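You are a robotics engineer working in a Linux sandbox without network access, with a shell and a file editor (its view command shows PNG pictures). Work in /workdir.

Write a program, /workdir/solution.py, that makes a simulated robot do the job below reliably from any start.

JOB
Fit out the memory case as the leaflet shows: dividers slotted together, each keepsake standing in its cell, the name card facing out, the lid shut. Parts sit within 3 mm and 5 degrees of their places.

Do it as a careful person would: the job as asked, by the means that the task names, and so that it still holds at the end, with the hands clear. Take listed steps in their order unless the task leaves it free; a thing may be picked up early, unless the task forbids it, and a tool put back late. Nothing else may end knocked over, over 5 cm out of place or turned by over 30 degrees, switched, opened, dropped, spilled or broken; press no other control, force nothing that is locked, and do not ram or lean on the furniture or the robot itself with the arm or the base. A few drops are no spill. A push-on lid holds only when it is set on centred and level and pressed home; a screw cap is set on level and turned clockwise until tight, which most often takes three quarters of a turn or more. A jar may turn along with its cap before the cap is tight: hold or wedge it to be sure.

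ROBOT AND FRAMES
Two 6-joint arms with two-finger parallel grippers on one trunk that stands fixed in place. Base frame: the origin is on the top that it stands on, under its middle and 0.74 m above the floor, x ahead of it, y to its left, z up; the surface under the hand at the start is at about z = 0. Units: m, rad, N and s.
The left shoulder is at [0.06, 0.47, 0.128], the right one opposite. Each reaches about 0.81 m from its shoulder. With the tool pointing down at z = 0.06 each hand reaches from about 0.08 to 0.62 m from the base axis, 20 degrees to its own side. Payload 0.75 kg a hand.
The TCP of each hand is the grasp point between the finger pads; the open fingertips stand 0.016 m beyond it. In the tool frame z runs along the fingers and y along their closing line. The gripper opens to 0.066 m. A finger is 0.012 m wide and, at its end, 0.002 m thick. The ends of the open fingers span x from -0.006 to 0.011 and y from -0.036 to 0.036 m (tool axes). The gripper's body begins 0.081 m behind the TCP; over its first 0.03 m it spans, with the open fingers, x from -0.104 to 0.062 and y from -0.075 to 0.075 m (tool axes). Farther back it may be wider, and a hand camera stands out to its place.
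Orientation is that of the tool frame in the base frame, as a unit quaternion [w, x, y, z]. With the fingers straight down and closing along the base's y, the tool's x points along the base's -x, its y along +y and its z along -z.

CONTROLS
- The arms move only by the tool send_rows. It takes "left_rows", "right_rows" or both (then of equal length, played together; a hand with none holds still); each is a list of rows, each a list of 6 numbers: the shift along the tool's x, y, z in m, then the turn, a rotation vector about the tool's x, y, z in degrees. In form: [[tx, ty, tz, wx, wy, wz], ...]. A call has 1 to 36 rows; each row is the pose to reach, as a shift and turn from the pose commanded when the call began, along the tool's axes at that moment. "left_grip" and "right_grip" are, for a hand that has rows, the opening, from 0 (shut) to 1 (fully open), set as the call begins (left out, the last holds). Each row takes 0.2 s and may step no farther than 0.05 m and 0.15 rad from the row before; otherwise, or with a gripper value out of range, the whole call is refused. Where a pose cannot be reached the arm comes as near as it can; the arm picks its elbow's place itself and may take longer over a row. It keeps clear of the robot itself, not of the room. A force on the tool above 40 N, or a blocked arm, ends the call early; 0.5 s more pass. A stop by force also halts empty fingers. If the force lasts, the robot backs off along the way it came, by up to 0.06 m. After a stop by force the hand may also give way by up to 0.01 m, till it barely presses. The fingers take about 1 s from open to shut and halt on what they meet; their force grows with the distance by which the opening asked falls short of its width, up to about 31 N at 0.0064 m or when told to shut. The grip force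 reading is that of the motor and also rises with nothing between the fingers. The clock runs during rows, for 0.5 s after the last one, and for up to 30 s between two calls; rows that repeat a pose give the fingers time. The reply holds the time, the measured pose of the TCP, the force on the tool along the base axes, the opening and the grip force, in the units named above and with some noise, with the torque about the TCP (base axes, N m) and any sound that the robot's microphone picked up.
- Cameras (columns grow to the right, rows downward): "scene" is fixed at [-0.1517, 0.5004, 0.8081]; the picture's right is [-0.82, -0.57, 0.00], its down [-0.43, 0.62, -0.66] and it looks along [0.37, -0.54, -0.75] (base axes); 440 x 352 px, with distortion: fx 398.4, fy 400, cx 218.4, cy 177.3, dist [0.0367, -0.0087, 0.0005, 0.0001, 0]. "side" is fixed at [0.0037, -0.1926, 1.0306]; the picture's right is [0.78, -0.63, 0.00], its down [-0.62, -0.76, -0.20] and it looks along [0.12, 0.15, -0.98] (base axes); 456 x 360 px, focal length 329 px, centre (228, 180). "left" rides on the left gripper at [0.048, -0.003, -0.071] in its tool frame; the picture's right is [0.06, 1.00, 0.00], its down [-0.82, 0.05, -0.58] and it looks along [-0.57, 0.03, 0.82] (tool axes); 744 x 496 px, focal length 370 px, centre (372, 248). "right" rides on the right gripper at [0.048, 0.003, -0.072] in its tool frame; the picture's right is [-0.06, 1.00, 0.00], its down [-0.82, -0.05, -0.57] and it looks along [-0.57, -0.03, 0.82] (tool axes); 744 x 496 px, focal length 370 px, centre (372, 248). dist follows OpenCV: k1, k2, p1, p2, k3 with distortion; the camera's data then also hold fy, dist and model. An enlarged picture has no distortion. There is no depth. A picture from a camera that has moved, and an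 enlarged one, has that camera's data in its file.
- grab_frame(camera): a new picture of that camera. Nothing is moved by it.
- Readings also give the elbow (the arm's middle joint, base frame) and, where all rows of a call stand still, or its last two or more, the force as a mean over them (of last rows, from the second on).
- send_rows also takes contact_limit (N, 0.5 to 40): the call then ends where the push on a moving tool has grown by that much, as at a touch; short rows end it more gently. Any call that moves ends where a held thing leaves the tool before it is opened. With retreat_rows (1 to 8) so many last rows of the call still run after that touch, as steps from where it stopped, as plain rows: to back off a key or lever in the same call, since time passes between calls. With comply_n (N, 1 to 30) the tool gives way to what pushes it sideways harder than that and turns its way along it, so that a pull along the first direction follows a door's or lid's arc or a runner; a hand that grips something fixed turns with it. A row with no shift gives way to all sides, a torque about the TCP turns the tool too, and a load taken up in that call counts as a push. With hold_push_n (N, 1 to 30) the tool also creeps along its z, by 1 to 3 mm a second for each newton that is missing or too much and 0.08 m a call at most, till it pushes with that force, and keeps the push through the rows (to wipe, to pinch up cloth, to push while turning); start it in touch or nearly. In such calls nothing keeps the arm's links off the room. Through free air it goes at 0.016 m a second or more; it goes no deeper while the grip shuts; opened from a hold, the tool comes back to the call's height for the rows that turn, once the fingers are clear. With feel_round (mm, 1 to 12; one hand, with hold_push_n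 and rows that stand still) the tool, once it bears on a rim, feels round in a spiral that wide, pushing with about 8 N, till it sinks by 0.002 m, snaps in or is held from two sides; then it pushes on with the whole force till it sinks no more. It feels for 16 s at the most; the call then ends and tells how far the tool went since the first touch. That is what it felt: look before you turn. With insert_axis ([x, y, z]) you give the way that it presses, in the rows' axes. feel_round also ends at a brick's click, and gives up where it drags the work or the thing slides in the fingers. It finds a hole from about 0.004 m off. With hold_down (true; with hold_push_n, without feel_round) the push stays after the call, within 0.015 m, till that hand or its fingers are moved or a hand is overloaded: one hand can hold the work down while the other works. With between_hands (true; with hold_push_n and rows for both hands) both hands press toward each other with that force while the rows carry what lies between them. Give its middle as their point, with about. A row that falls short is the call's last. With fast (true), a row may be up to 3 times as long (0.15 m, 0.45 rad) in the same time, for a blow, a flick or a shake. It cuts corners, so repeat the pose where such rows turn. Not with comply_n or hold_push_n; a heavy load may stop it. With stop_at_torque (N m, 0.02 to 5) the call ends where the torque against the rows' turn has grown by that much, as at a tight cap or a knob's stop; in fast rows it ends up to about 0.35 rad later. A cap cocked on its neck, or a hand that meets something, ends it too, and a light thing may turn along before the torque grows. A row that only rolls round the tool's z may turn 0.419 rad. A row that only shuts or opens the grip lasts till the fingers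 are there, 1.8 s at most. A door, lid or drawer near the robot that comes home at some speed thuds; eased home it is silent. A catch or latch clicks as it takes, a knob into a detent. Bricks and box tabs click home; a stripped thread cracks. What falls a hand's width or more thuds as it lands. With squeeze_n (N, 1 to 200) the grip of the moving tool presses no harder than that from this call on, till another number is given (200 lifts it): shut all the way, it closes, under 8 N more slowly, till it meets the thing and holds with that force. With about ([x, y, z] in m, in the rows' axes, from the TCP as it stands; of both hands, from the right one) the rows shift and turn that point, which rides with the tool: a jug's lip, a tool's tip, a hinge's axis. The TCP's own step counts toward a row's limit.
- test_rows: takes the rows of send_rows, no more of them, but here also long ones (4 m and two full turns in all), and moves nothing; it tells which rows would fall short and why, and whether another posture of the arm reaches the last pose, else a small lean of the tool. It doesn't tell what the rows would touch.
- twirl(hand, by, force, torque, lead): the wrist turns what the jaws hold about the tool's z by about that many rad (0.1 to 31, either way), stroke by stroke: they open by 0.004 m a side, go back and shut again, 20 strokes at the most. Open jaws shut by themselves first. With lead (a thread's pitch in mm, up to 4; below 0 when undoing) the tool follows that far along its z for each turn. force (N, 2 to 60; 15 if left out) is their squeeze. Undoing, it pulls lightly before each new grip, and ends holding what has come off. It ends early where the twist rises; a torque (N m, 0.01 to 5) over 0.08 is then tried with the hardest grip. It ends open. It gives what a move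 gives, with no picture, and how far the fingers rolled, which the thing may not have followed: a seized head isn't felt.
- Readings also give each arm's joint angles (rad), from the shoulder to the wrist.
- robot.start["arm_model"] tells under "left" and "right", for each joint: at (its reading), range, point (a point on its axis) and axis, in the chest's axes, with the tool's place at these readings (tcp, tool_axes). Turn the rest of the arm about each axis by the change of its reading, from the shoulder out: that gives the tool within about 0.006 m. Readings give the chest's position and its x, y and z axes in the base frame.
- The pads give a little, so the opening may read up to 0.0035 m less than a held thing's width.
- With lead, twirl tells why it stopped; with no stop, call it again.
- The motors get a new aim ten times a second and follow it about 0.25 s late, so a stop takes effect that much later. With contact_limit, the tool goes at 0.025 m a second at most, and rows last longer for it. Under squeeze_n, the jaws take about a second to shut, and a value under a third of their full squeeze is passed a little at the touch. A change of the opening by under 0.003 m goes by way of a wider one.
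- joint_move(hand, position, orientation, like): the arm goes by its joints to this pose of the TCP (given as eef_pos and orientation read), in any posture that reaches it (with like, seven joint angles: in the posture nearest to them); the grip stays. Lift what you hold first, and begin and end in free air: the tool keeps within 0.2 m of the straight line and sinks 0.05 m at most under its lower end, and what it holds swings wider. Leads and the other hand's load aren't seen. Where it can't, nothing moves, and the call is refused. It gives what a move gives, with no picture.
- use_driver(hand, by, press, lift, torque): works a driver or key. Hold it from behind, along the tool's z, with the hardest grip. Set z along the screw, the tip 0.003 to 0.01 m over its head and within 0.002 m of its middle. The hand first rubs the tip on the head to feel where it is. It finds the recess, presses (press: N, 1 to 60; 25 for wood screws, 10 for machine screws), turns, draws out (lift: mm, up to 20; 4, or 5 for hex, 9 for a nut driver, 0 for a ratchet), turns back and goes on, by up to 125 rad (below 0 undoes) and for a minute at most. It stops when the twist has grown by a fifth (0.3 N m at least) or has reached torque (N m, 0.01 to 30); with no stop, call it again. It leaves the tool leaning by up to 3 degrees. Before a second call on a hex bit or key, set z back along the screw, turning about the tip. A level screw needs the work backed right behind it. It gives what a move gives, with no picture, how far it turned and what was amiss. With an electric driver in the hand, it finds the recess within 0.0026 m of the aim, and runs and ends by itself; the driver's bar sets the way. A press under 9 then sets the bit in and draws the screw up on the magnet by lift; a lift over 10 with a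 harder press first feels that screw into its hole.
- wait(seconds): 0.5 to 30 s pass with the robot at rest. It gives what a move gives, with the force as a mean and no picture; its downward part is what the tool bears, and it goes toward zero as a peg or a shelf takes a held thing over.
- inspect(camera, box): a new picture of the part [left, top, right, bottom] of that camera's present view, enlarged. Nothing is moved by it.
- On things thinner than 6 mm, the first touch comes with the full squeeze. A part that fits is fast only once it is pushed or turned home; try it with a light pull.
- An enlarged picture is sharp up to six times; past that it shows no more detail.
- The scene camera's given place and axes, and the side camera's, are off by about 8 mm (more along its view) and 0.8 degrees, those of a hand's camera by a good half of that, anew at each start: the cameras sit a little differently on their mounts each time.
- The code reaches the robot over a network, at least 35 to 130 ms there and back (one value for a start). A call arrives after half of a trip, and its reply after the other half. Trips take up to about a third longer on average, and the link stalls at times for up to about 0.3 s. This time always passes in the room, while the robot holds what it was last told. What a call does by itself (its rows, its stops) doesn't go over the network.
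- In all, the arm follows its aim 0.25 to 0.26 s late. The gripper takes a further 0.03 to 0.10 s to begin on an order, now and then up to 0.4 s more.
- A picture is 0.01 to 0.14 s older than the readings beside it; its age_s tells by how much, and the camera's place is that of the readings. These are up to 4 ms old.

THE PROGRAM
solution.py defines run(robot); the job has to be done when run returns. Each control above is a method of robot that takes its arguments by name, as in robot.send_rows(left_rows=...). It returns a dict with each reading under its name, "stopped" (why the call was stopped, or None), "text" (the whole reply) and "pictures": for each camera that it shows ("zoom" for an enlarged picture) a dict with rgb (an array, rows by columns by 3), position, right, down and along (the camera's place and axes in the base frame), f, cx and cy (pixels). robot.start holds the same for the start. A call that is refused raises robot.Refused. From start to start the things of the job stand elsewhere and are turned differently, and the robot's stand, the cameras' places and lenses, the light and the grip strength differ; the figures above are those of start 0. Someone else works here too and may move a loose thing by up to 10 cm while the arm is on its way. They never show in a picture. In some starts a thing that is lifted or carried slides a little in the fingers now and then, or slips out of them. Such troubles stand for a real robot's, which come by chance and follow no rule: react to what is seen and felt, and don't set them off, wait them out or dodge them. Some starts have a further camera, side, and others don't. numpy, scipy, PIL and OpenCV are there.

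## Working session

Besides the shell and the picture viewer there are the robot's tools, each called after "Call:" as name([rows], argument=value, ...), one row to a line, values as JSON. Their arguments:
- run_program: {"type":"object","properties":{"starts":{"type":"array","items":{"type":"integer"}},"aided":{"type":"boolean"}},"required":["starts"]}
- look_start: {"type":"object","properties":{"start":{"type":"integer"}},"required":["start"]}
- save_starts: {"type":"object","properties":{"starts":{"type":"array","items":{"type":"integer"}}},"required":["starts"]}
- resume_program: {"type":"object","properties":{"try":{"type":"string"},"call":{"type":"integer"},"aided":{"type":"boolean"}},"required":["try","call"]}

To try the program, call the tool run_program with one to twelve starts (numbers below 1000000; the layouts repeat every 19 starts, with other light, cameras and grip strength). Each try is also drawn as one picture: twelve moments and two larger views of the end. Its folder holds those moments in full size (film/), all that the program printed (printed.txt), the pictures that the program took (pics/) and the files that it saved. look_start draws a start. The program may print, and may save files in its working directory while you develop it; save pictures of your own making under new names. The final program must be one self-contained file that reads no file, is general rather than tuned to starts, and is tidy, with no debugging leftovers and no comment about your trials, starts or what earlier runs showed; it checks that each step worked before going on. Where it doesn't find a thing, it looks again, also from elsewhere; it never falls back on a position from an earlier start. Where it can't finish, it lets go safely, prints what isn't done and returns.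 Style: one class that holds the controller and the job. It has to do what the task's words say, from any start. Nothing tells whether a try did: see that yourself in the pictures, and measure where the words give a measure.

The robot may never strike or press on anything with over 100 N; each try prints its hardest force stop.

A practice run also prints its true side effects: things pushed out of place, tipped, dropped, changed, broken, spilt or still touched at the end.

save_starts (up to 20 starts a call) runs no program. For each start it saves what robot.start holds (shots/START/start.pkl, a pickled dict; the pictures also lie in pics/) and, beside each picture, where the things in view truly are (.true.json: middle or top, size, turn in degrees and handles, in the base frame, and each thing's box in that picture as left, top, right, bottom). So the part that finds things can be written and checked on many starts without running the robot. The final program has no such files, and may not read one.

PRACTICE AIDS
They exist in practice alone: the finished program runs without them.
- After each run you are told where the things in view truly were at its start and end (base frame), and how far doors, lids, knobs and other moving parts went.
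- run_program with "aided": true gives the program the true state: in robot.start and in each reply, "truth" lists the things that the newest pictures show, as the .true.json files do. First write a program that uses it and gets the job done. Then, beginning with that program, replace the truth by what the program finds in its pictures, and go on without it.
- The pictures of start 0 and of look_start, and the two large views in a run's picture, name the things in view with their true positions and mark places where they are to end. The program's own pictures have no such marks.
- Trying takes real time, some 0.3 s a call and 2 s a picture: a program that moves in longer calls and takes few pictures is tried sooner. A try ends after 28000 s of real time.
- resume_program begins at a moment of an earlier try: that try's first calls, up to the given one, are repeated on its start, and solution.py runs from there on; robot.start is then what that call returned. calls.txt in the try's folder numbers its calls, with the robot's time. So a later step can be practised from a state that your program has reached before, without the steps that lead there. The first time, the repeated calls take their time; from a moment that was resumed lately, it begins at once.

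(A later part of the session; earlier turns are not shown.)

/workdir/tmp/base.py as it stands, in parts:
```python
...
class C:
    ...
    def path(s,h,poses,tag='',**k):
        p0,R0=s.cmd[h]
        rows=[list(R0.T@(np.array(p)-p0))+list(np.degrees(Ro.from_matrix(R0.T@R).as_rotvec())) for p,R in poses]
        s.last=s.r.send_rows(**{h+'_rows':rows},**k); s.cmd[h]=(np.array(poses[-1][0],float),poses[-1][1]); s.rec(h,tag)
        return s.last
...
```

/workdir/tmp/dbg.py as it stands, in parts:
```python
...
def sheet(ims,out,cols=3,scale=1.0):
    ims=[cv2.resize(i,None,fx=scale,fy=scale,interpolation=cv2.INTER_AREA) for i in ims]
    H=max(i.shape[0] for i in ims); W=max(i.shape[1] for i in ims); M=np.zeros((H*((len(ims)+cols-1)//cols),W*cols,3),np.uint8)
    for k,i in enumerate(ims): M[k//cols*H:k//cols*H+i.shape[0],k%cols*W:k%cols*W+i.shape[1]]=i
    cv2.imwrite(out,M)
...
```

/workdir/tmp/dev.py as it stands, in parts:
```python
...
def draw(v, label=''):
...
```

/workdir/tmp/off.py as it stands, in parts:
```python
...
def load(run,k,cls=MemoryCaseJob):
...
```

```bash
cd /workdir; cat src/40_vision.py
```

```text
    # ------------------------------------------------------------ pictures

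    @staticmethod
    def make_view(camera, picture):
        rgb, f, cx, cy = picture["rgb"], picture["f"], picture["cx"], picture["cy"]
        if "dist" in picture:
            given = np.array([[f, 0, cx - 0.5], [0, picture["fy"], cy - 0.5], [0, 0, 1]])
            plain = np.array([[f, 0, cx - 0.5], [0, f, cy - 0.5], [0, 0, 1]])
            rgb = cv2.undistort(rgb, given, np.array(picture["dist"]), None, plain)
        axes = Rotation.from_matrix(np.transpose([picture["right"], picture["down"], picture["along"]]))
        T = pose(picture["position"], axes.as_matrix())
        return NS(camera=camera, rgb=rgb.astype(np.float32), f=f, centre=np.array([cx - 0.5, cy - 0.5]),
                  size=np.array(rgb.shape[1::-1]), given=T, T=T, hidden=np.zeros(rgb.shape[:2], np.uint8))

    @staticmethod
    def project(view, P, T=None):
        """Pixels and depths of points."""
        C = apply(inv(view.T if T is None else T), P)
        return view.centre + view.f * C[..., :2] / np.maximum(C[..., 2:], 1e-3), C[..., 2]

    @staticmethod
    def rays(view, uv):
        return np.concatenate([(uv - view.centre) / view.f, np.ones(uv.shape[:-1] + (1,))], -1) @ view.T[:3, :3].T

    @staticmethod
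    def read_at(image, uv, outside=0):
        """The picture's values at pixels uv, whose shape is (n, m, 2)."""
        return cv2.remap(image, uv.astype(np.float32), None, cv2.INTER_LINEAR, borderValue=(outside,) * 3)

    def calibrate(self, hand, view):
        """Finds how the camera sits on the hand, from the edges of the open fingers."""
        P, along, side = [], [], []
        for s in SIGNS:
            corner = (FINGER + [0, FULL_OPEN / 2, 0]) * [1, s, 1]
            for a, b, count in ((0, 1, 30), (1, 2, 8), (3, 4, 25)):
                P.append(corner[a] + np.linspace(0.12, 0.88, count)[:, None] * (corner[b] - corner[a]))
                along += [corner[b] - corner[a]] * count
                side += [s] * count
        P, along, side = np.vstack(P), np.array(along), np.array(side)
        grey, d, prior = cv2.GaussianBlur(view.rgb.mean(2), (0, 0), 0.7), np.zeros(6), np.linalg.inv(spread(3.5, 0.4))
        for reach in (45, 35, 25, 10, 4, 3):
            uv = self.project(view, P, nudge(MOUNT[hand], d))[0]
            tangent = self.project(view, P + along * MM, nudge(MOUNT[hand], d))[0] - uv
            normal = tangent[:, ::-1] * [1, -1] * (side / np.linalg.norm(tangent, axis=1))[:, None]
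            offsets = np.arange(-reach - 4, reach + 5.0)
            line = self.read_at(grey, uv[:, None] + offsets[:, None] * normal[:, None])
            slope = gaussian_filter1d(line, 1, order=1)
            step = (slope / (gaussian_filter1d(line, 1.5) + 8) * (np.roll(line, 4, 1) < 80))[:, 4:-4]
            best, row = step.argmax(1), np.arange(len(P))
            edge = uv + (offsets + self.peak_shift(slope))[row, best + 4][:, None] * normal
            seen = (step[row, best] > 0.1) & (uv > 5).all(1) & (uv < view.size - 5).all(1)

            def misfit(change):
                return ((self.project(view, P, nudge(MOUNT[hand], change))[0] - edge) * normal).sum(1)[seen]
            for _ in range(6):
                r = misfit(d)
                J = np.stack([(misfit(d + e * 1e-5) - r) / 1e-5 for e in np.eye(6)], 1)
                scale = max(2 * np.median(np.abs(r)), 0.5)
                weighted = J.T * 0.3 / (scale ** 2 + r ** 2)
                d = d - np.linalg.solve(weighted @ J + prior, weighted @ r + prior @ d)
        self.arms[hand].mount = nudge(MOUNT[hand], d)
        return (np.abs(misfit(d)) < 0.6).sum() > 0.75 * len(P)

    @staticmethod
    def peak_shift(curve):
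        """For each sample of each row, how far off the top of the parabola through its neighbours is."""
        before, after = np.roll(curve, 1, 1), np.roll(curve, -1, 1)
        return np.clip(0.5 * (before - after) / np.minimum(before - 2 * curve + after, -1e-6), -0.5, 0.5)

    def snap(self, camera, points=None):
        """A picture with its expected pose; enlarged round the given points, if any."""
        arm = self.arms[camera]
        if points is None:
            picture = self.robot.grab_frame(camera=camera)["pictures"][camera]
        else:
            whole = self.make_view(camera, self.robot.start["pictures"][camera])
            uv = self.project(whole, points, self.where(camera) @ arm.mount)[0]
            half = whole.size / 2 * np.clip(((np.ptp(uv, axis=0) + 30) / whole.size).max(), 0.2, 0.95)
            middle = np.clip((uv.min(0) + uv.max(0)) / 2, half, whole.size - half)
            box = np.r_[middle - half, middle + half].round().astype(int).tolist()
            picture = self.robot.inspect(camera=camera, box=box)["pictures"]["zoom"]
        return self.hand_view(camera, picture)

    def hand_view(self, hand, picture):
        arm, view = self.arms[hand], self.make_view(hand, picture)
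        view.read = view.given @ inv(arm.given_mount)
        view.q = self.inverse(hand, view.read, self.reading(hand)[1])
        error, view.doubt = self.misreading(hand, view.q, doubt=True)
        view.pivot = nudge(view.read, error)[:3, 3]
        view.T = nudge(view.read, error) @ arm.mount
        fingers = self.finger_pixels(view, self.now[hand + "_opening"])
        view.hidden = cv2.dilate(fingers | self.robot_pixels(view), np.ones((9, 9), np.uint8))
        return view

    def finger_pixels(self, view, width):
        outline = np.vstack([FINGER[0] + 0.5 * (FINGER[0] - FINGER[1]), FINGER,
                             [[0.0172, 0.02, -0.026], [0.018, 0.07, -0.03], [-0.01, 0.07, -0.05]]])
        mask = np.zeros_like(view.hidden)
        for s in SIGNS:
            uv = self.project(view, (outline + [0, width / 2, 0]) * [1, s, 1], self.arms[view.camera].mount)[0]
            cv2.fillPoly(mask, [uv.round().astype(np.int32)], 1)
        return mask

    @staticmethod
    def robot_pixels(view):
        """Large dark grey patches: the arms."""
        smooth = cv2.GaussianBlur(view.rgb, (0, 0), 1.2)
        top = smooth.max(2)
        dark = ((top < 75) & (top - smooth.min(2) < 7 + 0.12 * top)).astype(np.uint8)
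        _, label, stats, _ = cv2.connectedComponentsWithStats(cv2.morphologyEx(dark, cv2.MORPH_OPEN, np.ones((7, 7))))
        return ((stats[:, 4] > 8000)[label] & (label > 0)).astype(np.uint8)

    # ------------------------------------------------------------ matching the model's edges

    def cast(self, origin, rays):
        """For each ray: the distance to the first body, that body's number, and its colour there."""
        depth, owner, colour = np.full(len(rays), np.inf), np.full(len(rays), -1), np.zeros((len(rays), 3))
        for number, body in enumerate(self.bodies.values()):
            o, D, s = apply(inv(body.T), origin), rays @ body.T[:3, :3], body.shape
            slowness = 1 / np.where(np.abs(D) < 1e-9, 1e-9, D)
            a, b = (s.lo.min(0) - o) * slowness, (s.hi.max(0) - o) * slowness
            near = np.flatnonzero(np.minimum(a, b).max(1) < np.maximum(a, b).min(1))
            a, b = (slowness[near].T[:, :, None] * (side - o).T[:, None, :] for side in (s.lo, s.hi))
            enter = np.minimum(a, b)
            first = enter.max(0)
            first[(first > np.maximum(a, b).min(0)) | (first < 0)] = np.inf
            box, row = first.argmin(1), np.arange(len(near))
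            won = first[row, box] < depth[near]
            upward = np.abs(body.T[2, :3])[enter[:, row, box].argmax(0)]
            depth[near[won]], owner[near[won]] = first[row, box][won], number
            colour[near[won]] = (s.colour[box] * (0.5 + 0.5 * upward)[:, None])[won]
        return depth, owner, colour

    def edge_samples(self, view, names, spacing, ruled=True):
        """Points on the bodies' edges that the view should show clearly, with the colours on both sides."""
        parts = []
        for number, (name, body) in enumerate(self.bodies.items()):
            if name not in names:
                continue
            s, P = body.shape, apply(body.T, body.shape.points)
            uv, depth = self.project(view, P)
            facing = np.einsum("nij,nj->ni", s.faces, apply(inv(body.T), view.T[:3, 3]) - s.points).max(1) >= 0
            k = np.flatnonzero(facing & (depth > 0.02) & (uv > 4).all(1) & (uv < view.size - 5).all(1) & (ruled | ~s.ruled))
            tangent = self.project(view, P[k] + s.step[k] @ body.T[:3, :3].T)[0] - uv[k]
            length = np.linalg.norm(tangent, axis=1) + 1e-9
            pick = np.diff(np.floor(np.cumsum(length / spacing / (1 + s.ruled[k]))), prepend=0) > 0
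            k = k[pick]
            parts.append(dict(P=P[k], uv=uv[k], depth=depth[k], tangent=(tangent / length[:, None])[pick], ruled=s.ruled[k],
                              edge=s.edge[k] + 10000 * number, body=np.full(len(k), name, object),
                              printed=np.full(len(k), s.printed)))
        S = {key: np.concatenate([part[key] for part in parts]) for key in parts[0]}
        S["normal"] = S["tangent"][:, ::-1] * [-1, 1]

        def beside(offset):
            return self.cast(view.T[:3, 3], self.rays(view, S["uv"] + offset * S["normal"]))

        def keep(mask):
            S.update({key: value[mask] for key, value in S.items()})
        keep(view.hidden[tuple(S["uv"].round().astype(int).T[::-1])] == 0)
        (near_a, _, S["a"]), (near_b, _, S["b"]) = beside(-0.05), beside(0.05)
        ahead = np.minimum(near_a, near_b) - S["depth"]
        keep((ahead > -0.4 * MM) & (ahead < 2 * MM) & ((np.abs(S["a"] - S["b"]).max(1) < 12) == S["ruled"]))
        keep(np.all([np.abs(beside(offset)[2] - S[side]).max(1) < 12
                     for side, offset in (("a", -1.3), ("a", -2.8), ("b", 1.3), ("b", 2.8))], 0))
        return NS(**S)

    def edge_evidence(self, view, S, reach):
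        """Across each sample: how well each pixel looks like the expected edge, and its exact offset."""
        offsets = np.arange(-reach - 4, reach + 5.0)
        uv = S.uv[:, None] + offsets[:, None] * S.normal[:, None]
        line = sum(self.read_at(view.rgb, uv + t * S.tangent[:, None]) for t in (-2, 0, 2)) / 3
        level = gaussian_filter1d(line.mean(2), 1.5) + 8
        mix = np.array([[1 / 6, 1 / 6, 1 / 6], [1.2, -1.2, 0], [0.5, 0.5, -1]])
        contrast = np.log((S.b + 8) / (S.a + 8)) @ mix.T
        size, mean = np.linalg.norm(contrast, axis=1)[:, None] + 1e-9, (S.a + S.b) / 2 + 8
        signal = np.einsum("nsc,nc->ns", line, contrast / size @ mix / mean * mean.mean(1)[:, None])
        ruled = S.ruled[:, None]
        curve = np.where(ruled, -gaussian_filter1d(line.mean(2), 1.2, order=2), gaussian_filter1d(signal, 1, order=1))
        curve[S.printed] = np.linalg.norm(gaussian_filter1d(line[S.printed], 1, axis=1, order=1), axis=2) / 1.7
        size[S.printed] = 0.4
        strength = curve / level * np.where(ruled, 45, 3.2 / size)
        peak = (curve > np.roll(curve, 1, 1)) & (curve >= np.roll(curve, -1, 1)) & ~(ruled & (strength > 4))
        score = np.clip((strength - 0.12) / 0.4, 0, 1) * peak * (self.read_at(view.hidden, uv, 1) == 0)
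        return score[:, 4:-4], (offsets + self.peak_shift(curve))[:, 4:-4]

    def edge_jacobian(self, view, S, names):
        """Pixels across each edge for each change of the camera ("camera") and of the named bodies."""
        slant = -((S.uv - view.centre) * S.normal).sum(1) / view.f
        pull = np.c_[S.normal, slant] * (view.f / S.depth)[:, None] @ view.T[:3, :3].T
        blocks = []
        for name in names:
            pivot, moves = (view.pivot, -np.ones(len(pull))) if name == "camera" else (self.bodies[name].T[:3, 3], S.body == name)
            blocks.append(np.c_[pull, np.cross(S.P - pivot, pull)] * moves[:, None])
        return np.hstack(blocks)

    def shift(self, view, name, d):
        if name == "camera":
            view.T, view.pivot = nudge(view.T, d, view.pivot), view.pivot + d[:3]
        else:
            self.bodies[name].T = nudge(self.bodies[name].T, d)

    def search(self, view, name, names, doubt):
        """Moves the camera or one body, within its doubt, to where most edges of the named bodies match."""
        total = np.zeros(6)
        for _ in range(3):
            S = self.edge_samples(view, names, 12, ruled=False)
            if len(S.P) < 8:
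                break
            J = self.edge_jacobian(view, S, [name])
            reach = int(min(3 * np.sqrt(np.percentile(((J @ doubt) * J).sum(1), 80)), 80))
            if reach < 4:
                break
            score, offsets = self.edge_evidence(view, S, reach + 2)[0], np.arange(-reach - 2, reach + 3)
            mean, root, precision = np.zeros(6), np.linalg.cholesky(doubt), np.linalg.inv(doubt)
            for width in np.geomspace(max(reach / 6, 2), max(reach / 25, 1.2), 7):
                field = np.stack([(score * np.exp(-0.5 * ((offsets - o) / width) ** 2)).max(1) for o in offsets], 1)
                field[:, [0, -1]] = 0
                X = mean + self.random.standard_normal((1500, 6)) @ root.T
                index = np.clip((X @ J.T).round().astype(int) + reach + 2, 0, len(offsets) - 1)
                value = field[np.arange(len(J)), index].sum(1) - 0.5 * ((X @ precision) * X).sum(1)
                elite = X[np.argsort(-value)[:60]]
                mean, root = elite.mean(0), np.linalg.cholesky(1.5 * np.cov(elite.T) + 1e-5 * doubt)
            self.shift(view, name, mean)
            total, doubt = total + mean, doubt * 0.06
        return total

    def match(self, view, doubts, names):
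        """Fits the poses named in doubts to the edges of the named bodies.

        Returns for each fitted pose its change and covariance, and for each body the share and
        number of its edge samples that were found.
        """
        steady = [name for name in names if name not in doubts or name == "case"]
        total = np.concatenate([self.search(view, name, steady if name == "camera" else [name], doubt)
                                for name, doubt in doubts.items()])
        prior = np.linalg.inv(block_diag(*doubts.values()))
        posterior, support = np.linalg.inv(prior), {name: (0, 0) for name in names}
        for width in (2.5, 1.5, 1.0):
            S = self.edge_samples(view, names, 6)
            if len(S.P) < 8:
                break
            J, d, row = self.edge_jacobian(view, S, doubts), np.zeros(len(total)), np.arange(len(S.P))
            score, offset = self.edge_evidence(view, S, 7)
            _, group, count = np.unique(S.edge, return_inverse=True, return_counts=True)
            variance = 0.3 ** 2 + count[group] * (0.22 ** 2 + (0.1 * MM * view.f / S.depth) ** 2)
            for _ in range(6):
                fits = score / (1 + ((offset - (J @ d)[:, None]) / width) ** 2) ** 2
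                best = fits.argmax(1)
                weighted = J.T * fits[row, best] / variance
                posterior = np.linalg.inv(weighted @ J + prior)
                d = posterior @ (weighted @ offset[row, best] - prior @ total)
            for i, name in enumerate(doubts):
                self.shift(view, name, d[6 * i:6 * i + 6])
            total += d
            S.found = (score[row, best] > 0.15) & (np.abs(offset[row, best] - J @ d) < 1.3)
            for name in names:
                own = (S.body == name) & ~S.ruled
                support[name] = (S.found[own].sum() / max(own.sum(), 1), S.found[own].sum())
            view.samples = S
        return {name: (total[6 * i:6 * i + 6], posterior[6 * i:6 * i + 6, 6 * i:6 * i + 6])
                for i, name in enumerate(doubts)}, support

    def locate(self, view, loose=None):
        """Finds the true pose of a view and, with it, of the case and the loose bodies {name: doubt}.

        What it shows about the arm is learnt. Returns the support of each body, or None if the
        picture did not match.
        """
        case, loose = self.bodies["case"], loose or {}
        names = [name for name, body in self.bodies.items() if body.sure or name in loose]
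        before = {name: body.T for name, body in self.bodies.items()}, view.T, view.pivot
        for slack in (1, 4, 16):
            doubt = view.doubt * 2 * slack + spread(0.4, 0.1) * slack ** 2
            fitted, support = self.match(view, {"camera": doubt, "case": case.doubt, **loose}, names)
            shares, counts = np.array([support[name] for name in names if name not in loose]).T
            if counts.sum() > 30 and counts.sum() > 0.55 * (counts / np.maximum(shares, 0.01)).sum():
                break
            view.T, view.pivot = before[1:]
            for name, T in before[0].items():
                self.bodies[name].T = T
        else:
            return None
        case.doubt = fitted["case"][1] + self.case_play() * 0.01
        for name in loose:
            self.bodies[name].doubt = fitted[name][1]
        if view.camera in HANDS:
            change, posterior = fitted["camera"]
            covariance = np.linalg.inv(np.linalg.inv(posterior) - 0.98 * np.linalg.inv(doubt))
            error = delta(view.T @ inv(self.arms[view.camera].mount), view.read)
            self.learn(view.camera, view.q, error + covariance @ np.linalg.solve(doubt, 0.98 * change), covariance)
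        return support

    @staticmethod
    def case_play():
        """The case lies flat, with a little play between its stops."""
        return np.diag([0.8 * MM, 0.8 * MM, 0.02 * MM, 1e-4, 1e-4, 0.4 * DEG]) ** 2

    def look(self, hand, loose=None, points=None):
        view = self.snap(hand, points)
        view.support = self.locate(view, loose)
        return view

    def add_body(self, name, form, T, sure=True, doubt=None):
        self.bodies[name] = NS(shape=form, T=T, sure=sure, doubt=doubt, grasp=None)

    # ------------------------------------------------------------ finding the board

    def top_down(self, view, xs, ys, z):
        """The view laid onto the level plane at z: colours and validity, indexed [x, y]."""
        uv, depth = self.project(view, np.stack(np.broadcast_arrays(xs[:, None], ys, z), -1))
        return self.read_at(view.rgb, uv), (self.read_at(view.hidden, uv, 1) == 0) & (depth > 0.02)

    def find_board(self, views):
        """The rough pose of the board: where its outline best covers the green in the views."""
        cell = 5 * MM
        xs, ys = np.arange(-0.4, 1.0, cell), np.arange(-0.9, 0.9, cell)
        votes = np.zeros((len(xs), len(ys)), np.float32)
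        for view in views:
            colour, valid = self.top_down(view, xs, ys, MAT_Z * MM)
            r, g, b = np.log(colour + 5).transpose(2, 0, 1)
            votes += valid * np.where((g - r > 0.15) & (g - b > 0.12), 1, -0.6 * (colour.max(2) > 110))
        u, v = np.meshgrid(*[np.arange(-90, 91) * cell / MM] * 2, indexing="ij")
        best = None
        for yaw in range(-180, 180, 2):
            x, y = u * np.cos(yaw * DEG) + v * np.sin(yaw * DEG), v * np.cos(yaw * DEG) - u * np.sin(yaw * DEG)
            out = np.max([MAT_X[0] - x, x - MAT_X[1], MAT_Y[0] - y, y - MAT_Y[1]], 0)
            outline = np.where((out > 0) | ((np.abs(x) < 90) & (np.abs(y) < 120)), -1.0 * (out < 40), 1)
            score = cv2.filter2D(votes, -1, outline.astype(np.float32), borderType=cv2.BORDER_CONSTANT)
            i, j = np.unravel_index(score.argmax(), score.shape)
            if best is None or score[i, j] > best[0]:
                best = score[i, j], at(xs[i] / MM, ys[j] / MM, 0, yaw)
        return best[1]
```

```bash
cd /workdir; cat src/50_parts.py src/90_tail.py; cat build.py tmp/dev.py tmp/off.py tmp/dbg.py tmp/ed.py tmp/e3.py tmp/e4.py
```

```text
    # ------------------------------------------------------------ dividers and card

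    def survey_board(self):
        """Calibrates the hand cameras, finds the board and takes a first fix of both arms on it."""
        pictures = self.robot.start["pictures"]
        calibrated = {hand: self.calibrate(hand, self.make_view(hand, pictures[hand])) for hand in HANDS}
        board = self.find_board([self.hand_view(camera, picture) if camera in HANDS else self.make_view(camera, picture)
                                 for camera, picture in pictures.items()])
        self.add_body("board", board_shape(), board)
        self.add_body("case", case_shape(), board, doubt=self.case_play())
        for name, (form, stand, _) in PARTS.items():
            self.add_body(name, form, board @ stand)
        for hand in HANDS:
            side = np.sign(self.arms[hand].point[0, 1])
            self.travel(hand, self.viewpoint(hand, apply(board, [0, 0.13 * side, 0]), -25 * side, 0.08, 0.27, rise=-8))
            view = self.snap(hand)
            if not calibrated[hand]:
                self.calibrate(hand, view)
                view = self.snap(hand)
            if self.locate(view) is None:
                raise Trouble("the board is not where it seemed to be")
            self.park(hand)

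    def plan_part(self, name):
        """Which hand takes a flat part, how it holds it, and the part's pose in the case."""
        part, case = self.bodies[name], self.bodies["case"]
        depth = 5 * MM if part.shape is CARD else 17 * MM
        options = []
        for hand in HANDS:
            for pitch in (0, 8, 14, 20, 26):
                for yaw in (90, -90):
                    for flip in (0,) if part.shape is CARD else (0, 180):
                        hold = tool((0, 0, part.shape.hi[:, 2].max() - depth), yaw, pitch) @ at(-4, 0, -15)
                        seat = PARTS[name][2] @ at(0, 0, 0, flip)
                        places = [part.T] + [case.T @ seat @ turn([tilt * DEG, 0, 0]) for tilt in (-3, 3)]
                        postures = [self.posture(hand, raised(T @ hold, up)) for T in places for up in (0, 0.05)]
                        if all(q is not None for q in postures):
                            options.append((pitch / 10 + max(abs(q[5]) for q in postures), len(options), hand, hold, seat))
        if not options:
            raise Trouble(f"no hand can take the {name} to its place")
        return min(options)[2:]

    def take_part(self, hand, name, hold):
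        part, arm = self.bodies[name], self.arms[hand]
        self.travel(hand, raised(part.T @ hold, 0.04))
        view = self.look(hand, {name: spread([0.6, 1, 0.02], [0.02, 0.7, 0.3], part.T)})
        if view.support is None or view.support[name][0] < 0.5:
            raise Trouble(f"the {name} is not in its stand")
        arm.grip = 0.3
        self.move(hand, raised(part.T @ hold, 0.026), **{hand + "_grip": arm.grip})
        self.settle(hand, raised(part.T @ hold, 0.026), 2 * MM)
        self.move(hand, part.T @ hold, speed=0.012)
        self.settle(hand, part.T @ hold, tries=3)
        width = self.set_grip(hand, 0)
        grasp = inv(self.where(hand)) @ part.T
        print("   grasp", width, self.now[hand + "_grasp_force"], mm(delta(grasp, inv(hold))))
        grasp[1, 3] = 0
        arm.held, part.grasp, part.sure = name, grasp, False
        self.move(hand, raised(self.where(hand), 0.02), speed=0.008, free=False)

    def watch(self, hand, name, doubt):
        """This hand looks at a part near the case. True if the part was seen."""
        corners = np.array(np.meshgrid([-0.09, 0.09], [-0.12, 0.12], [0.01, 0.07])).reshape(3, -1).T
        view = self.look(hand, {name: doubt}, apply(self.bodies["case"].T, corners))
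        return view.support is not None and view.support[name][0] > 0.6

    def measure_part(self, hand, name):
        """Finds a held flat part: its own hand's camera shows its plane, the other one its place in that plane."""
        part, arm = self.bodies[name], self.arms[hand]
        view = self.look(hand)
        before, sup = part.grasp, None
        if view.support is not None:
            part.T = view.T @ inv(arm.mount) @ part.grasp
            if part.shape is not CARD:
                sup = self.match(view, {name: spread([1, 0.02, 0.02], [0.02, 0.02, 0.7], part.T)}, [name])[1][name]
        expected = part.T
        for slack in (1, 3):
            if self.watch(OTHER[hand], name, spread([0.15, 2 * slack, 2 * slack], [2 * slack, 0.1, 0.05], part.T)):
                part.grasp = inv(self.where(hand)) @ part.T
                print("      own", np.round(sup or 0, 2), "change", mm(delta(inv(before) @ part.grasp, np.eye(4))), "y", round(part.grasp[1, 3] * 1000, 2))
                return
            part.T = expected
        raise Trouble(f"the {name} is not seen in the hand")

    def feet(self, name, seat):
        """How far the two lower corners of a flat part are from their places: sideways, lengthwise and upwards."""
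        part = self.bodies[name]
        corners = np.array([[0, s * part.shape.hi[:, 1].max(), part.shape.lo[:, 2].min()] for s in SIGNS])
        off = apply(inv(self.bodies["case"].T @ seat) @ part.T, corners) - corners
        print("      ", (off * 1000).round(1).tolist(), self.now["left_ft_force"], self.now["right_ft_force"], "call", self.robot.n, "view", self.nv)
        return off / MM

    def holding(self, name, seat, height, along=0, side=0, lean=0):
        """The tool's pose that puts a flat part's lower corners so many mm off their places (one value, or one for each)."""
        part = self.bodies[name]
        length, foot = 2 * part.shape.hi[:, 1].max() / MM, part.shape.lo[:, 2].min()
        height, side = np.ones(2) * height, np.ones(2) * side
        tilt = turn([np.diff(height)[0] / length, lean * DEG, -np.diff(side)[0] / length])
        middle = at(side.mean(), along, height.mean() + foot / MM)
        return self.bodies["case"].T @ seat @ middle @ tilt @ pose((0, 0, -foot)) @ inv(part.grasp)

    def lower_divider(self, hand, name, seat):
        """Leads a divider past the rim and past the ribs or slots; where it catches, lifts it and tries anew."""
        rim, gate = RIM_Z - FLOOR_Z, 25.3 if self.bodies[name].shape is LONG else 15

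        def place(*args, **options):
            return self.holding(name, seat, *args, **options)
        for attempt in range(12):
            self.measure_part(hand, name)
            side, _, height = self.feet(name, seat).T
            s = SIGNS[attempt % 2]
            if height.max() > rim - 2.5:
                print("   rim")
                slope = -4.5 * s * np.array(SIGNS)
                self.move(hand, place(rim + 8 + slope, -3 * s), speed=0.006)
                self.settle(hand, place(rim + 8 + slope, -3 * s), 1.2 * MM, 3)
                self.move(hand, place(rim + slope, -3 * s), place(rim + slope, 4 * s), place(rim - 6, 4 * s), place(rim - 7),
                          speed=0.003, free=False)
            elif height.max() > gate - 2.5 or np.abs(side).max() > 4:
                print("   gate")
                self.move(hand, place(gate + 3), speed=0.005, free=False)
                self.settle(hand, place(gate + 3), 0.6 * MM, 3)
                sweep = [place(gate - 3 - 3 * k / 6, side=2 * s * np.sin((k + np.array([-0.4, 0.4])) * np.pi / 3)) for k in range(1, 7)]
                self.move(hand, place(gate - 3), *sweep, place(gate - 7), speed=0.0025, free=False)
            elif height.max() > 1.2:
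                print("   home")
                self.move(hand, place(-3), speed=0.005, free=False)
            else:
                return
        raise Trouble(f"the {name} does not go in")

    def lower_card(self, hand, name, seat):
        """Slides the card down the case's wall until its foot is in the holder."""
        mouth = 31.9 - FLOOR_Z

        def place(*args, **options):
            return self.holding(name, seat, *args, lean=-2, **options)
        for attempt in range(7):
            self.measure_part(hand, name)
            side, _, height = self.feet(name, seat).T
            if height.max() < mouth - 2.5 and side.mean() > -2.2:
                return
            s = SIGNS[attempt % 2]
            self.move(hand, place(max(height.max() + 2, mouth + 5), side=-7), speed=0.006, free=False)
            self.move(hand, place(mouth + 5, side=-5), speed=0.008)
            self.settle(hand, place(mouth + 4, side=-3), 0.8 * MM, 3)
            sweep = [place(mouth - 2 - 0.7 * k, 2.2 * s * np.sin(k * np.pi / 3), 3) for k in range(7)]
            self.move(hand, place(mouth + 3, side=3), *sweep, speed=0.003, free=False)
        raise Trouble(f"the {name} does not go in")

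    def fit_part(self, name):
        part, case = self.bodies[name], self.bodies["case"]
        hand, hold, seat = self.plan_part(name)
        other, goal = OTHER[hand], case.T @ seat
        hover = raised(goal @ hold, 0.049)
        avoid = [self.hull(hand, T, self.posture(hand, T), 0.02) for T in (hover, goal @ hold)]
        ends = np.array([[0, s * part.shape.hi[:, 1].max(), z] for s in SIGNS for z in (0, 0.055)])
        self.take_part(hand, name, hold)
        self.travel(other, self.vantage(other, apply(goal, ends), avoid, goal[:3, 0]))
        self.travel(hand, hover, height=hover[2, 3] + 0.006, speed=0.025)
        (self.lower_card if part.shape is CARD else self.lower_divider)(hand, name, seat)
        self.arms[hand].held = None
        self.set_grip(hand, 0.016)
        self.move(hand, raised(self.where(hand), 0.05), speed=0.02)
        self.set_grip(hand, FULL_OPEN)
        part.T = case.T @ seat
        print(self.watch(other, name, spread([0.4, 0.7, 0.5], [0.3, 0.7, 0.2], part.T)))
        self.feet(name, seat)
        part.sure = True

def run(robot):
    MemoryCaseJob(robot).run()
import glob,sys
src=''.join(open(f).read() for f in sorted(glob.glob('/workdir/src/[0-9]*.py')))
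open('/workdir/tmp/job.py','w').write(src)
for extra in sys.argv[1:]: src+='\n\n'+open(extra).read()
open('/workdir/solution.py','w').write(src)
import pickle, os, time, traceback
np.set_printoptions(precision=2, suppress=True, linewidth=200)
def mm(d): d = np.asarray(d); return np.r_[d[:3] * 1000, d[3:] / DEG].round(2)
def draw(v, label=''):
    im = np.clip(v.rgb[..., ::-1], 0, 255).astype(np.uint8).copy()
    cs, _ = cv2.findContours(v.hidden, cv2.RETR_LIST, cv2.CHAIN_APPROX_NONE); cv2.drawContours(im, cs, -1, (255, 0, 255), 1)
    S = getattr(v, 'samples', None)
    if S is not None:
        for p, t, ok in zip(S.uv, S.tangent, S.found):
            cv2.line(im, tuple((((p - t) + .5) * 16 - 8).astype(int)), tuple((((p + t) + .5) * 16 - 8).astype(int)), (0, 255, 0) if ok else (0, 0, 255), 1, cv2.LINE_AA, 4)
    for P, c in getattr(v, 'marks', []):
        cv2.polylines(im, [(np.asarray(P) * 16).astype(np.int32)], True, c, 1, cv2.LINE_AA, 4)
    im = np.ascontiguousarray(im[::-1, ::-1]) if v.camera in HANDS else im
    cv2.putText(im, label, (4, 14), 0, .5, (0, 255, 255), 1)
    return im
class Counter:
    def __init__(s, robot): s.r = robot; s.start = robot.start; s.n = 0; s.Refused = robot.Refused; s.log = []
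    def __getattr__(s, k):
        def f(**a):
            s.n += 1; r = getattr(s.r, k)(**a)
            if k == 'send_rows' and (r['stopped'] or 'out of reach' in r['text']):
                print(f'   [call {s.n} ended early: {r["stopped"]}', *[l for l in r['text'].split('\n') if 'reach' in l], ']')
            snd = [l for l in r['text'].split('\n') if 'sound' in l.lower() or 'heard' in l.lower()]
            if snd: print(f'   [call {s.n}]', snd)
            s.log.append((s.n, k, a, {x: y for x, y in r.items() if x != 'pictures'}))
            return r
        return f
class Dev(MemoryCaseJob):
    nv = 0; last = None
    def __init__(s, robot):
        super().__init__(Counter(robot)); s.t0 = time.time(); s.fixlog = []
    def flush(s):
        v = s.last
        if v is None: return
        cv2.imwrite(f'v{v.number:03d}.jpg', draw(v, f'{v.number} {v.camera} call {v.call} {getattr(s, "stage", "")}'), [1, 92])
        s.last = None
    def hand_view(s, hand, picture):
        s.flush(); v = super().hand_view(hand, picture); s.nv += 1; v.number = s.nv; v.call = s.robot.n; s.last = v
        d = dict(vars(v)); d['rgb'] = cv2.imencode('.png', v.rgb.astype(np.uint8))[1]; d['hidden'] = cv2.imencode('.png', v.hidden)[1]
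        pickle.dump((d, s.state()), open(f'v{v.number:03d}.pkl', 'wb'))
        return v
    def learn(s, hand, q, error, cov):
        s.fixlog.append((hand, q, error, cov, s.misreading(hand, q, True), s.arms[hand].aim, s.nv, s.arms[hand].held)); super().learn(hand, q, error, cov)
    def state(s):
        d = {k: v for k, v in vars(s).items() if k not in ('robot', 'last', 'fixlog', 'bodies', 'arms', 'now', 't0')}
        d['now'] = {k: v for k, v in s.now.items() if k != 'pictures'}
        d['bodies'] = {n: {k: v for k, v in vars(b).items() if k != 'shape'} for n, b in s.bodies.items()}
        d['arms'] = {h: {k: v for k, v in vars(a).items() if k != 'gain'} for h, a in s.arms.items()}
        return d
    def finish(s):
        s.flush(); pickle.dump((s.fixlog, s.robot.log), open('log.pkl', 'wb'))
        print('calls', s.robot.n, 'views', s.nv, 'robot time', s.now['time'], 'real', round(time.time() - s.t0))
def run(robot):
    pickle.dump(robot.start, open('start.pkl', 'wb'))
    j = Dev(robot)
    try: main(j)
    except Exception: print(traceback.format_exc())
    j.finish()
# offline: rebuild a job from a saved view
import sys; sys.path.insert(0,'/workdir/tmp')
from dbg import *
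class Fake:
    def __init__(s,start): s.start=start
def forms(n):
    if n=='board': return board_shape()
    if n=='case': return case_shape()
    if n in PARTS: return PARTS[n][0]
    if n=='lid': return lid_shape()
    return None
def load(run,k,cls=MemoryCaseJob):
    j=cls(Fake(pickle.load(open(f'/workdir/runs/{run}/start.pkl','rb'))))
    d,st=pickle.load(open(f'/workdir/runs/{run}/v{k:03d}.pkl','rb'))
    v=NS(**d); v.rgb=cv2.imdecode(d['rgb'],1).astype(np.float32); v.hidden=cv2.imdecode(d['hidden'],0)
    j.now=st['now']
    for n,b in st['bodies'].items(): j.bodies[n]=NS(**b); j.bodies[n].shape=forms(n)
    for h,a in st['arms'].items():
        vars(j.arms[h]).update(a); arm=j.arms[h]
        if arm.fixes: arm.gain=np.linalg.inv(j.kinship(arm.fixes,arm.fixes)+block_diag(*[f.covariance for f in arm.fixes]))
    return j,v
import sys; sys.path.insert(0,'/workdir/tmp')
from job import *
import pickle,json,glob,time
np.set_printoptions(precision=3,suppress=True,linewidth=200)
def draw(v,S=None,z=1,gain=1.0):
    im=np.clip(v.rgb[...,::-1]*gain,0,255).astype(np.uint8)
    cs,_=cv2.findContours(v.hidden,cv2.RETR_LIST,cv2.CHAIN_APPROX_NONE); im=im.copy(); cv2.drawContours(im,cs,-1,(255,0,255),1)
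    im=cv2.resize(im,None,fx=z,fy=z,interpolation=cv2.INTER_CUBIC)
    S=getattr(v,'samples',None) if S is None else S
    if S is not None:
        for p,t,ok in zip(S.uv,S.tangent,S.found):
            cv2.line(im,tuple((((p-t*1.2)+.5)*z*16-8).astype(int)),tuple((((p+t*1.2)+.5)*z*16-8).astype(int)),(0,255,0) if ok else (0,0,255),1,cv2.LINE_AA,4)
    return np.ascontiguousarray(im[::-1,::-1]) if v.camera in HANDS else im
def sheet(ims,out,cols=3,scale=1.0):
    ims=[cv2.resize(i,None,fx=scale,fy=scale,interpolation=cv2.INTER_AREA) for i in ims]
    H=max(i.shape[0] for i in ims); W=max(i.shape[1] for i in ims); M=np.zeros((H*((len(ims)+cols-1)//cols),W*cols,3),np.uint8)
    for k,i in enumerate(ims): M[k//cols*H:k//cols*H+i.shape[0],k%cols*W:k%cols*W+i.shape[1]]=i
    cv2.imwrite(out,M)
def truth(s):
    T={}
    for f in sorted(glob.glob(f'/workdir/shots/{s}/pics/*.true.json')):
        for t in json.load(open(f))['things']: T[(t['name'],tuple(t['centre']))]=t
    return list(T.values())
def mm(d): d=np.asarray(d); return np.r_[d[:3]*1000,d[3:]/DEG].round(2)
def sub(f,a,b,cnt=1):
    f='/workdir/'+f; s=open(f).read(); assert a in s,(f,a); open(f,'w').write(s.replace(a,b,cnt))
def cut(f,a,b,new):
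    "replace from a up to (not including) b; b None = end"
    f='/workdir/'+f; s=open(f).read(); i=s.index(a); k=len(s) if b is None else s.index(b,i+1); open(f,'w').write(s[:i]+new+s[k:])
def main(j):
    j.survey_board()
    for n in list(PARTS):
        print(n, j.robot.n); j.stage=n
        if n=='left short divider': j.park('left')
        j.fit_part(n)
KN=['model lighthouse','little sand jar','sea urchin shell','pocket compass','beach pebble','model buoy','kite string reel','larch cone','green-topped film tub']
def main(j):
    tr={t['name']:t for t in j.robot.start['truth']}
    j.survey_board()
    for n in KN:
        if n in tr:
            t=tr[n]; r=t['size'][0]*500; j.add_body(n,shape([(TABLE,(-r,r),(-r,r),(-16,16))]),pose(t['centre']),sure=False)
    j.add_body('lid',shape([(TABLE,(-84,84),(-114,114),(-15,-2)),(TABLE,(-10,10),(-10,10),(-15,16))]),pose(tr['glazed lid']['centre']),sure=False)
    j.stage='card'
    try: j.fit_part('name card')
    except Trouble as e: print(e)
    j.park('left'); j.park('right')
    last=None
    todo=[(n,np.array(tr[n]['centre']),.024) for n in KN if n in tr]
    c=np.array(tr['glazed lid']['centre']); todo+=[('knob',c+[0,0,.005],.024),('lid corner',c+[-.084,.114,-.008],.024)]
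    for n,p,w in sorted(todo,key=lambda t:t[1][1]):
        hand='right' if p[1]<0 else 'left'; j.stage=n
        if last and last!=hand: j.park(last)
        last=hand; best=None
        for h in (.045,.065,.09,.12,.15):
            for d in (.16,.2,.24):
                for off in (0,20,-20,40,-40,60,-60):
                    T=j.viewpoint(hand,p,j.bearing(hand,p)+off,d,h,rise=8); q=j.posture(hand,T)
                    if q is None: continue
                    b=j.hull(hand,T,q,.066); cam=(T@j.arms[hand].mount)[:3,3]
                    if j.room(b)<.016: continue
                    if n in j.bodies:
                        dep,own,_=j.cast(cam,(p+np.array([[0,0,-.006],[0,0,0]])-cam))
                        if (own!=list(j.bodies).index(n)).any(): continue
                    best=T; break
                if best is not None: break
            if best is not None: break
        if best is None: print('none',n); continue
        try: j.travel(hand,best)
        except Trouble as e: print(n,e); continue
        v=j.look(hand); z=j.snap(hand,p+w*np.array(np.meshgrid([-1,1],[-1,1],[-.8,.8])).reshape(3,-1).T)
        print(n,h,d,v.support is not None,'view',j.nv)
```

```bash
cd /workdir; ls shots/0 shots/0/pics; cat shots/0/pics/*scene.true.json | head -80; ls runs; ls runs/012_start0 | head -100; ls tmp
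```

```text
shots/0:
pics
start.pkl

shots/0/pics:
000_left.json
000_left.png
000_left.true.json
000_right.json
000_right.png
000_right.true.json
000_scene.json
000_scene.png
000_scene.true.json
000_side.json
000_side.png
000_side.true.json
{"time_s": 0.0, "things": [{"name": "long divider", "centre": [0.185, 0.245, 0.021], "size": [0.211, 0.004, 0.03], "yaw": -90.0, "tilt": 0, "foot_top_z": [0.006, 0.036], "box": [123, 243, 192, 324]}, {"name": "short divider", "centre": [0.185, -0.245, 0.021], "size": [0.151, 0.004, 0.03], "yaw": -90.0, "tilt": 0, "foot_top_z": [0.006, 0.036], "box": [261, 132, 290, 170]}, {"name": "long divider", "centre": [0.232, 0.245, 0.021], "size": [0.211, 0.004, 0.03], "yaw": -90.0, "tilt": 0, "foot_top_z": [0.006, 0.036], "box": [113, 233, 176, 306]}, {"name": "short divider", "centre": [0.232, -0.245, 0.021], "size": [0.151, 0.004, 0.03], "yaw": -90.0, "tilt": 0, "foot_top_z": [0.006, 0.036], "box": [246, 126, 276, 163]}, {"name": "model lighthouse", "centre": [0.137, -0.149, 0.018], "size": [0.025, 0.025, 0.031], "yaw": 13.0, "tilt": 16, "foot_top_z": [-0.001, 0.037], "box": [267, 175, 278, 187]}, {"name": "little sand jar", "centre": [0.265, -0.319, 0.022], "size": [0.027, 0.027, 0.031], "yaw": 72.0, "tilt": 0, "foot_top_z": [0.006, 0.037], "box": [260, 120, 270, 132]}, {"name": "sea urchin shell", "centre": [0.402, 0.091, 0.017], "size": [0.035, 0.035, 0.022], "yaw": -29.0, "tilt": 0, "foot_top_z": [0.006, 0.028], "box": [133, 185, 143, 197]}, {"name": "pocket compass", "centre": [0.384, -0.34, 0.013], "size": [0.035, 0.035, 0.014], "yaw": 33.0, "tilt": 0, "foot_top_z": [0.006, 0.02], "box": [230, 104, 242, 114]}, {"name": "beach pebble", "centre": [0.138, 0.045, 0.012], "size": [0.036, 0.036, 0.019], "yaw": 6.0, "tilt": 17, "foot_top_z":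 [-0.003, 0.027], "box": [223, 224, 238, 238]}, {"name": "model buoy", "centre": [0.163, -0.35, 0.021], "size": [0.031, 0.031, 0.03], "yaw": 86.0, "tilt": 0, "foot_top_z": [0.006, 0.036], "box": [295, 129, 306, 140]}, {"name": "kite string reel", "centre": [0.324, -0.279, 0.019], "size": [0.03, 0.03, 0.026], "yaw": 2.0, "tilt": 0, "foot_top_z": [0.006, 0.032], "box": [236, 119, 246, 132]}, {"name": "larch cone", "centre": [0.238, -0.383, 0.022], "size": [0.03, 0.03, 0.031], "yaw": -100.0, "tilt": 0, "foot_top_z": [0.006, 0.037], "box": [278, 113, 289, 124]}, {"name": "green-topped film tub", "centre": [0.064, 0.143, 0.015], "size": [0.033, 0.033, 0.029], "yaw": -105.0, "tilt": 0, "foot_top_z": [0.0, 0.029], "box": [226, 268, 242, 287]}, {"name": "glazed lid", "centre": [0.358, 0.25, 0.021], "size": [0.228, 0.168, 0.03], "yaw": -90.0, "tilt": 0, "foot_top_z": [0.006, 0.037], "box": [37, 211, 162, 289]}, {"name": "seaside name card", "centre": [0.285, -0.21, 0.022], "size": [0.05, 0.002, 0.032], "yaw": -90.0, "tilt": 0, "foot_top_z": [0.006, 0.038], "box": [234, 134, 245, 152]}, {"name": "memory case", "centre": [0.262, -0.015, 0.028], "size": [0.228, 0.174, 0.044], "yaw": -90.0, "tilt": 0, "foot_top_z": [0.006, 0.05], "box": [148, 143, 256, 238]}]}002_start0
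003_start0
005_start0
005_start1
006_start0
006_start2
007_start0
008_start0
008_start1
009_start0
009_start1
010_start0
010_start3
011_start0
011_start3
012_start0
012_start5
calls.txt
film
film.png
log.pkl
pics
printed.txt
solution.py
start.pkl
v001.jpg
v001.pkl
v002.jpg
v002.pkl
v003.jpg
v003.pkl
v004.jpg
v004.pkl
v005.jpg
v005.pkl
v006.jpg
v006.pkl
v007.jpg
v007.pkl
v008.jpg
v008.pkl
v009.jpg
v009.pkl
v010.jpg
v010.pkl
v011.jpg
v011.pkl
v012.jpg
v012.pkl
v013.jpg
v013.pkl
v014.jpg
v014.pkl
v015.jpg
v015.pkl
v016.jpg
v016.pkl
v017.jpg
v017.pkl
v018.jpg
v018.pkl
Ts0.pkl
Xn.pkl
a.png
an1.py
an2.py
an3.py
an4.py
b.png
ba.pkl
ba.py
base.py
c.png
cams.py
dbg.py
dev.py
e1.py
e2.py
e3.py
e4.py
ed.py
explore1.py
fing.pkl
fing.py
fing2.py
job.py
kin1.py
list.py
mont.py
o00.png
o01.png
o02.png
o03.png
o04.png
o05.png
o06.png
o07.png
o08.png
o09.png
o10.png
o11.png
o12.png
o13.png
o14.png
o15.png
o16.png
o17.png
o18.png
o19.png
o20.png
o21.png
o22.png
o23.png
o24.png
o25.png
o26.png
o27.png
o28.png
off.py
p0.png
p1.png
p13.png
p17.png
p18.png
p19.png
p2.png
p3.png
p4.png
p5.png
scenes.png
sides.png
t1.py
t2.py
t3.py
t4.py
t5.py
t6.py
t7.py
t8.py
t9.py
vis0.py
```

View /workdir/start0/pics/000_scene.png

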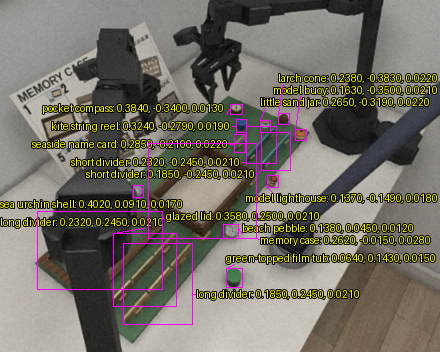

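View /workdir/start0/pics/000_right.png

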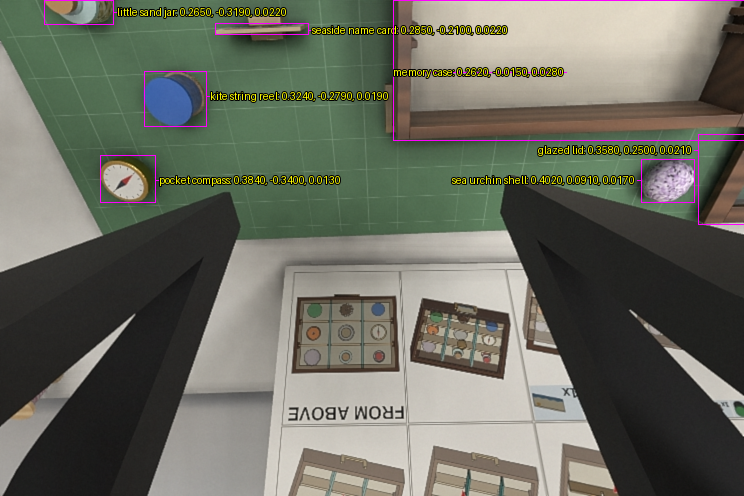

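```bash
cd /workdir; python3 - <<'E'
import sys; sys.path.insert(0,'tmp')
from off import *
ims=[]
for run in ('012_start0','012_start5','011_start3'):
    for k in (3,4):
        j,v=load(run,k); ims.append(draw(v))
sheet(ims,'tmp/a.png',2)
E
cat runs/012_start0/printed.txt | head -60
```

```text
   grasp 0.0009 30.9 [ 0.71 -0.27  0.28  0.03  0.17 -0.05]
      own 0 change [ 1.11  0.11 -0.49  0.21 -0.13  0.09] y -1.11
       [[4.3, -4.0, 46.6], [4.3, -4.0, 46.1]] [2.4, 5.8, -1.2] [-0.7, -2.6, 1.2] call 18 view 7
      own 0 change [ 1.08 -1.07 -0.67  0.04 -0.15  0.08] y -2.19
       [[2.3, -1.1, 11.8], [2.0, -1.1, 11.8]] [2.1, 3.1, 0.8] [1.7, 9.4, -0.3] call 26 view 9
True
       [[0.3, -0.0, 0.6], [0.3, -0.0, 0.7]] [1.8, 2.3, -0.1] [-0.2, -0.9, 0.1] call 30 view 10
   [call 33 ended early: None right hand out of reach, approached as far as the arm can: row 18 (row 18: the arm would meet the robot's body; short by 0.008 m and 0.0 rad) ]
larch cone the right hand has no clear way
   [call 34 ended early: None right hand out of reach, approached as far as the arm can: row 7 (row 7: the arm would meet the robot's body; short by 0.011 m and 0.0 rad) ]
model buoy the right hand has no clear way
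pocket compass 0.045 0.24 True view 12
little sand jar 0.045 0.2 True view 14
kite string reel 0.045 0.24 True view 16
model lighthouse 0.045 0.2 True view 18
   [call 47 ended early: stopped in row 10 (right hand): the arm was blocked (upper arm on something outside); the commanded pose is now the measured one ]
Traceback (most recent call last):
  File "solution.py", line 1053, in run
    try: main(j)
         ~~~~^^^
  File "solution.py", line 1075, in main
    if last and last!=hand: j.park(last)
                            ~~~~~~^^^^^^
  File "solution.py", line 453, in park
    self.travel(hand, goal)
    ~~~~~~~~~~~^^^^^^^^^^^^
  File "solution.py", line 447, in travel
    raise Trouble(f"the {hand} hand has no clear way")
<run_path>.Trouble: the right hand has no clear way

calls 47 views 18 robot time 79.4 real 102
```

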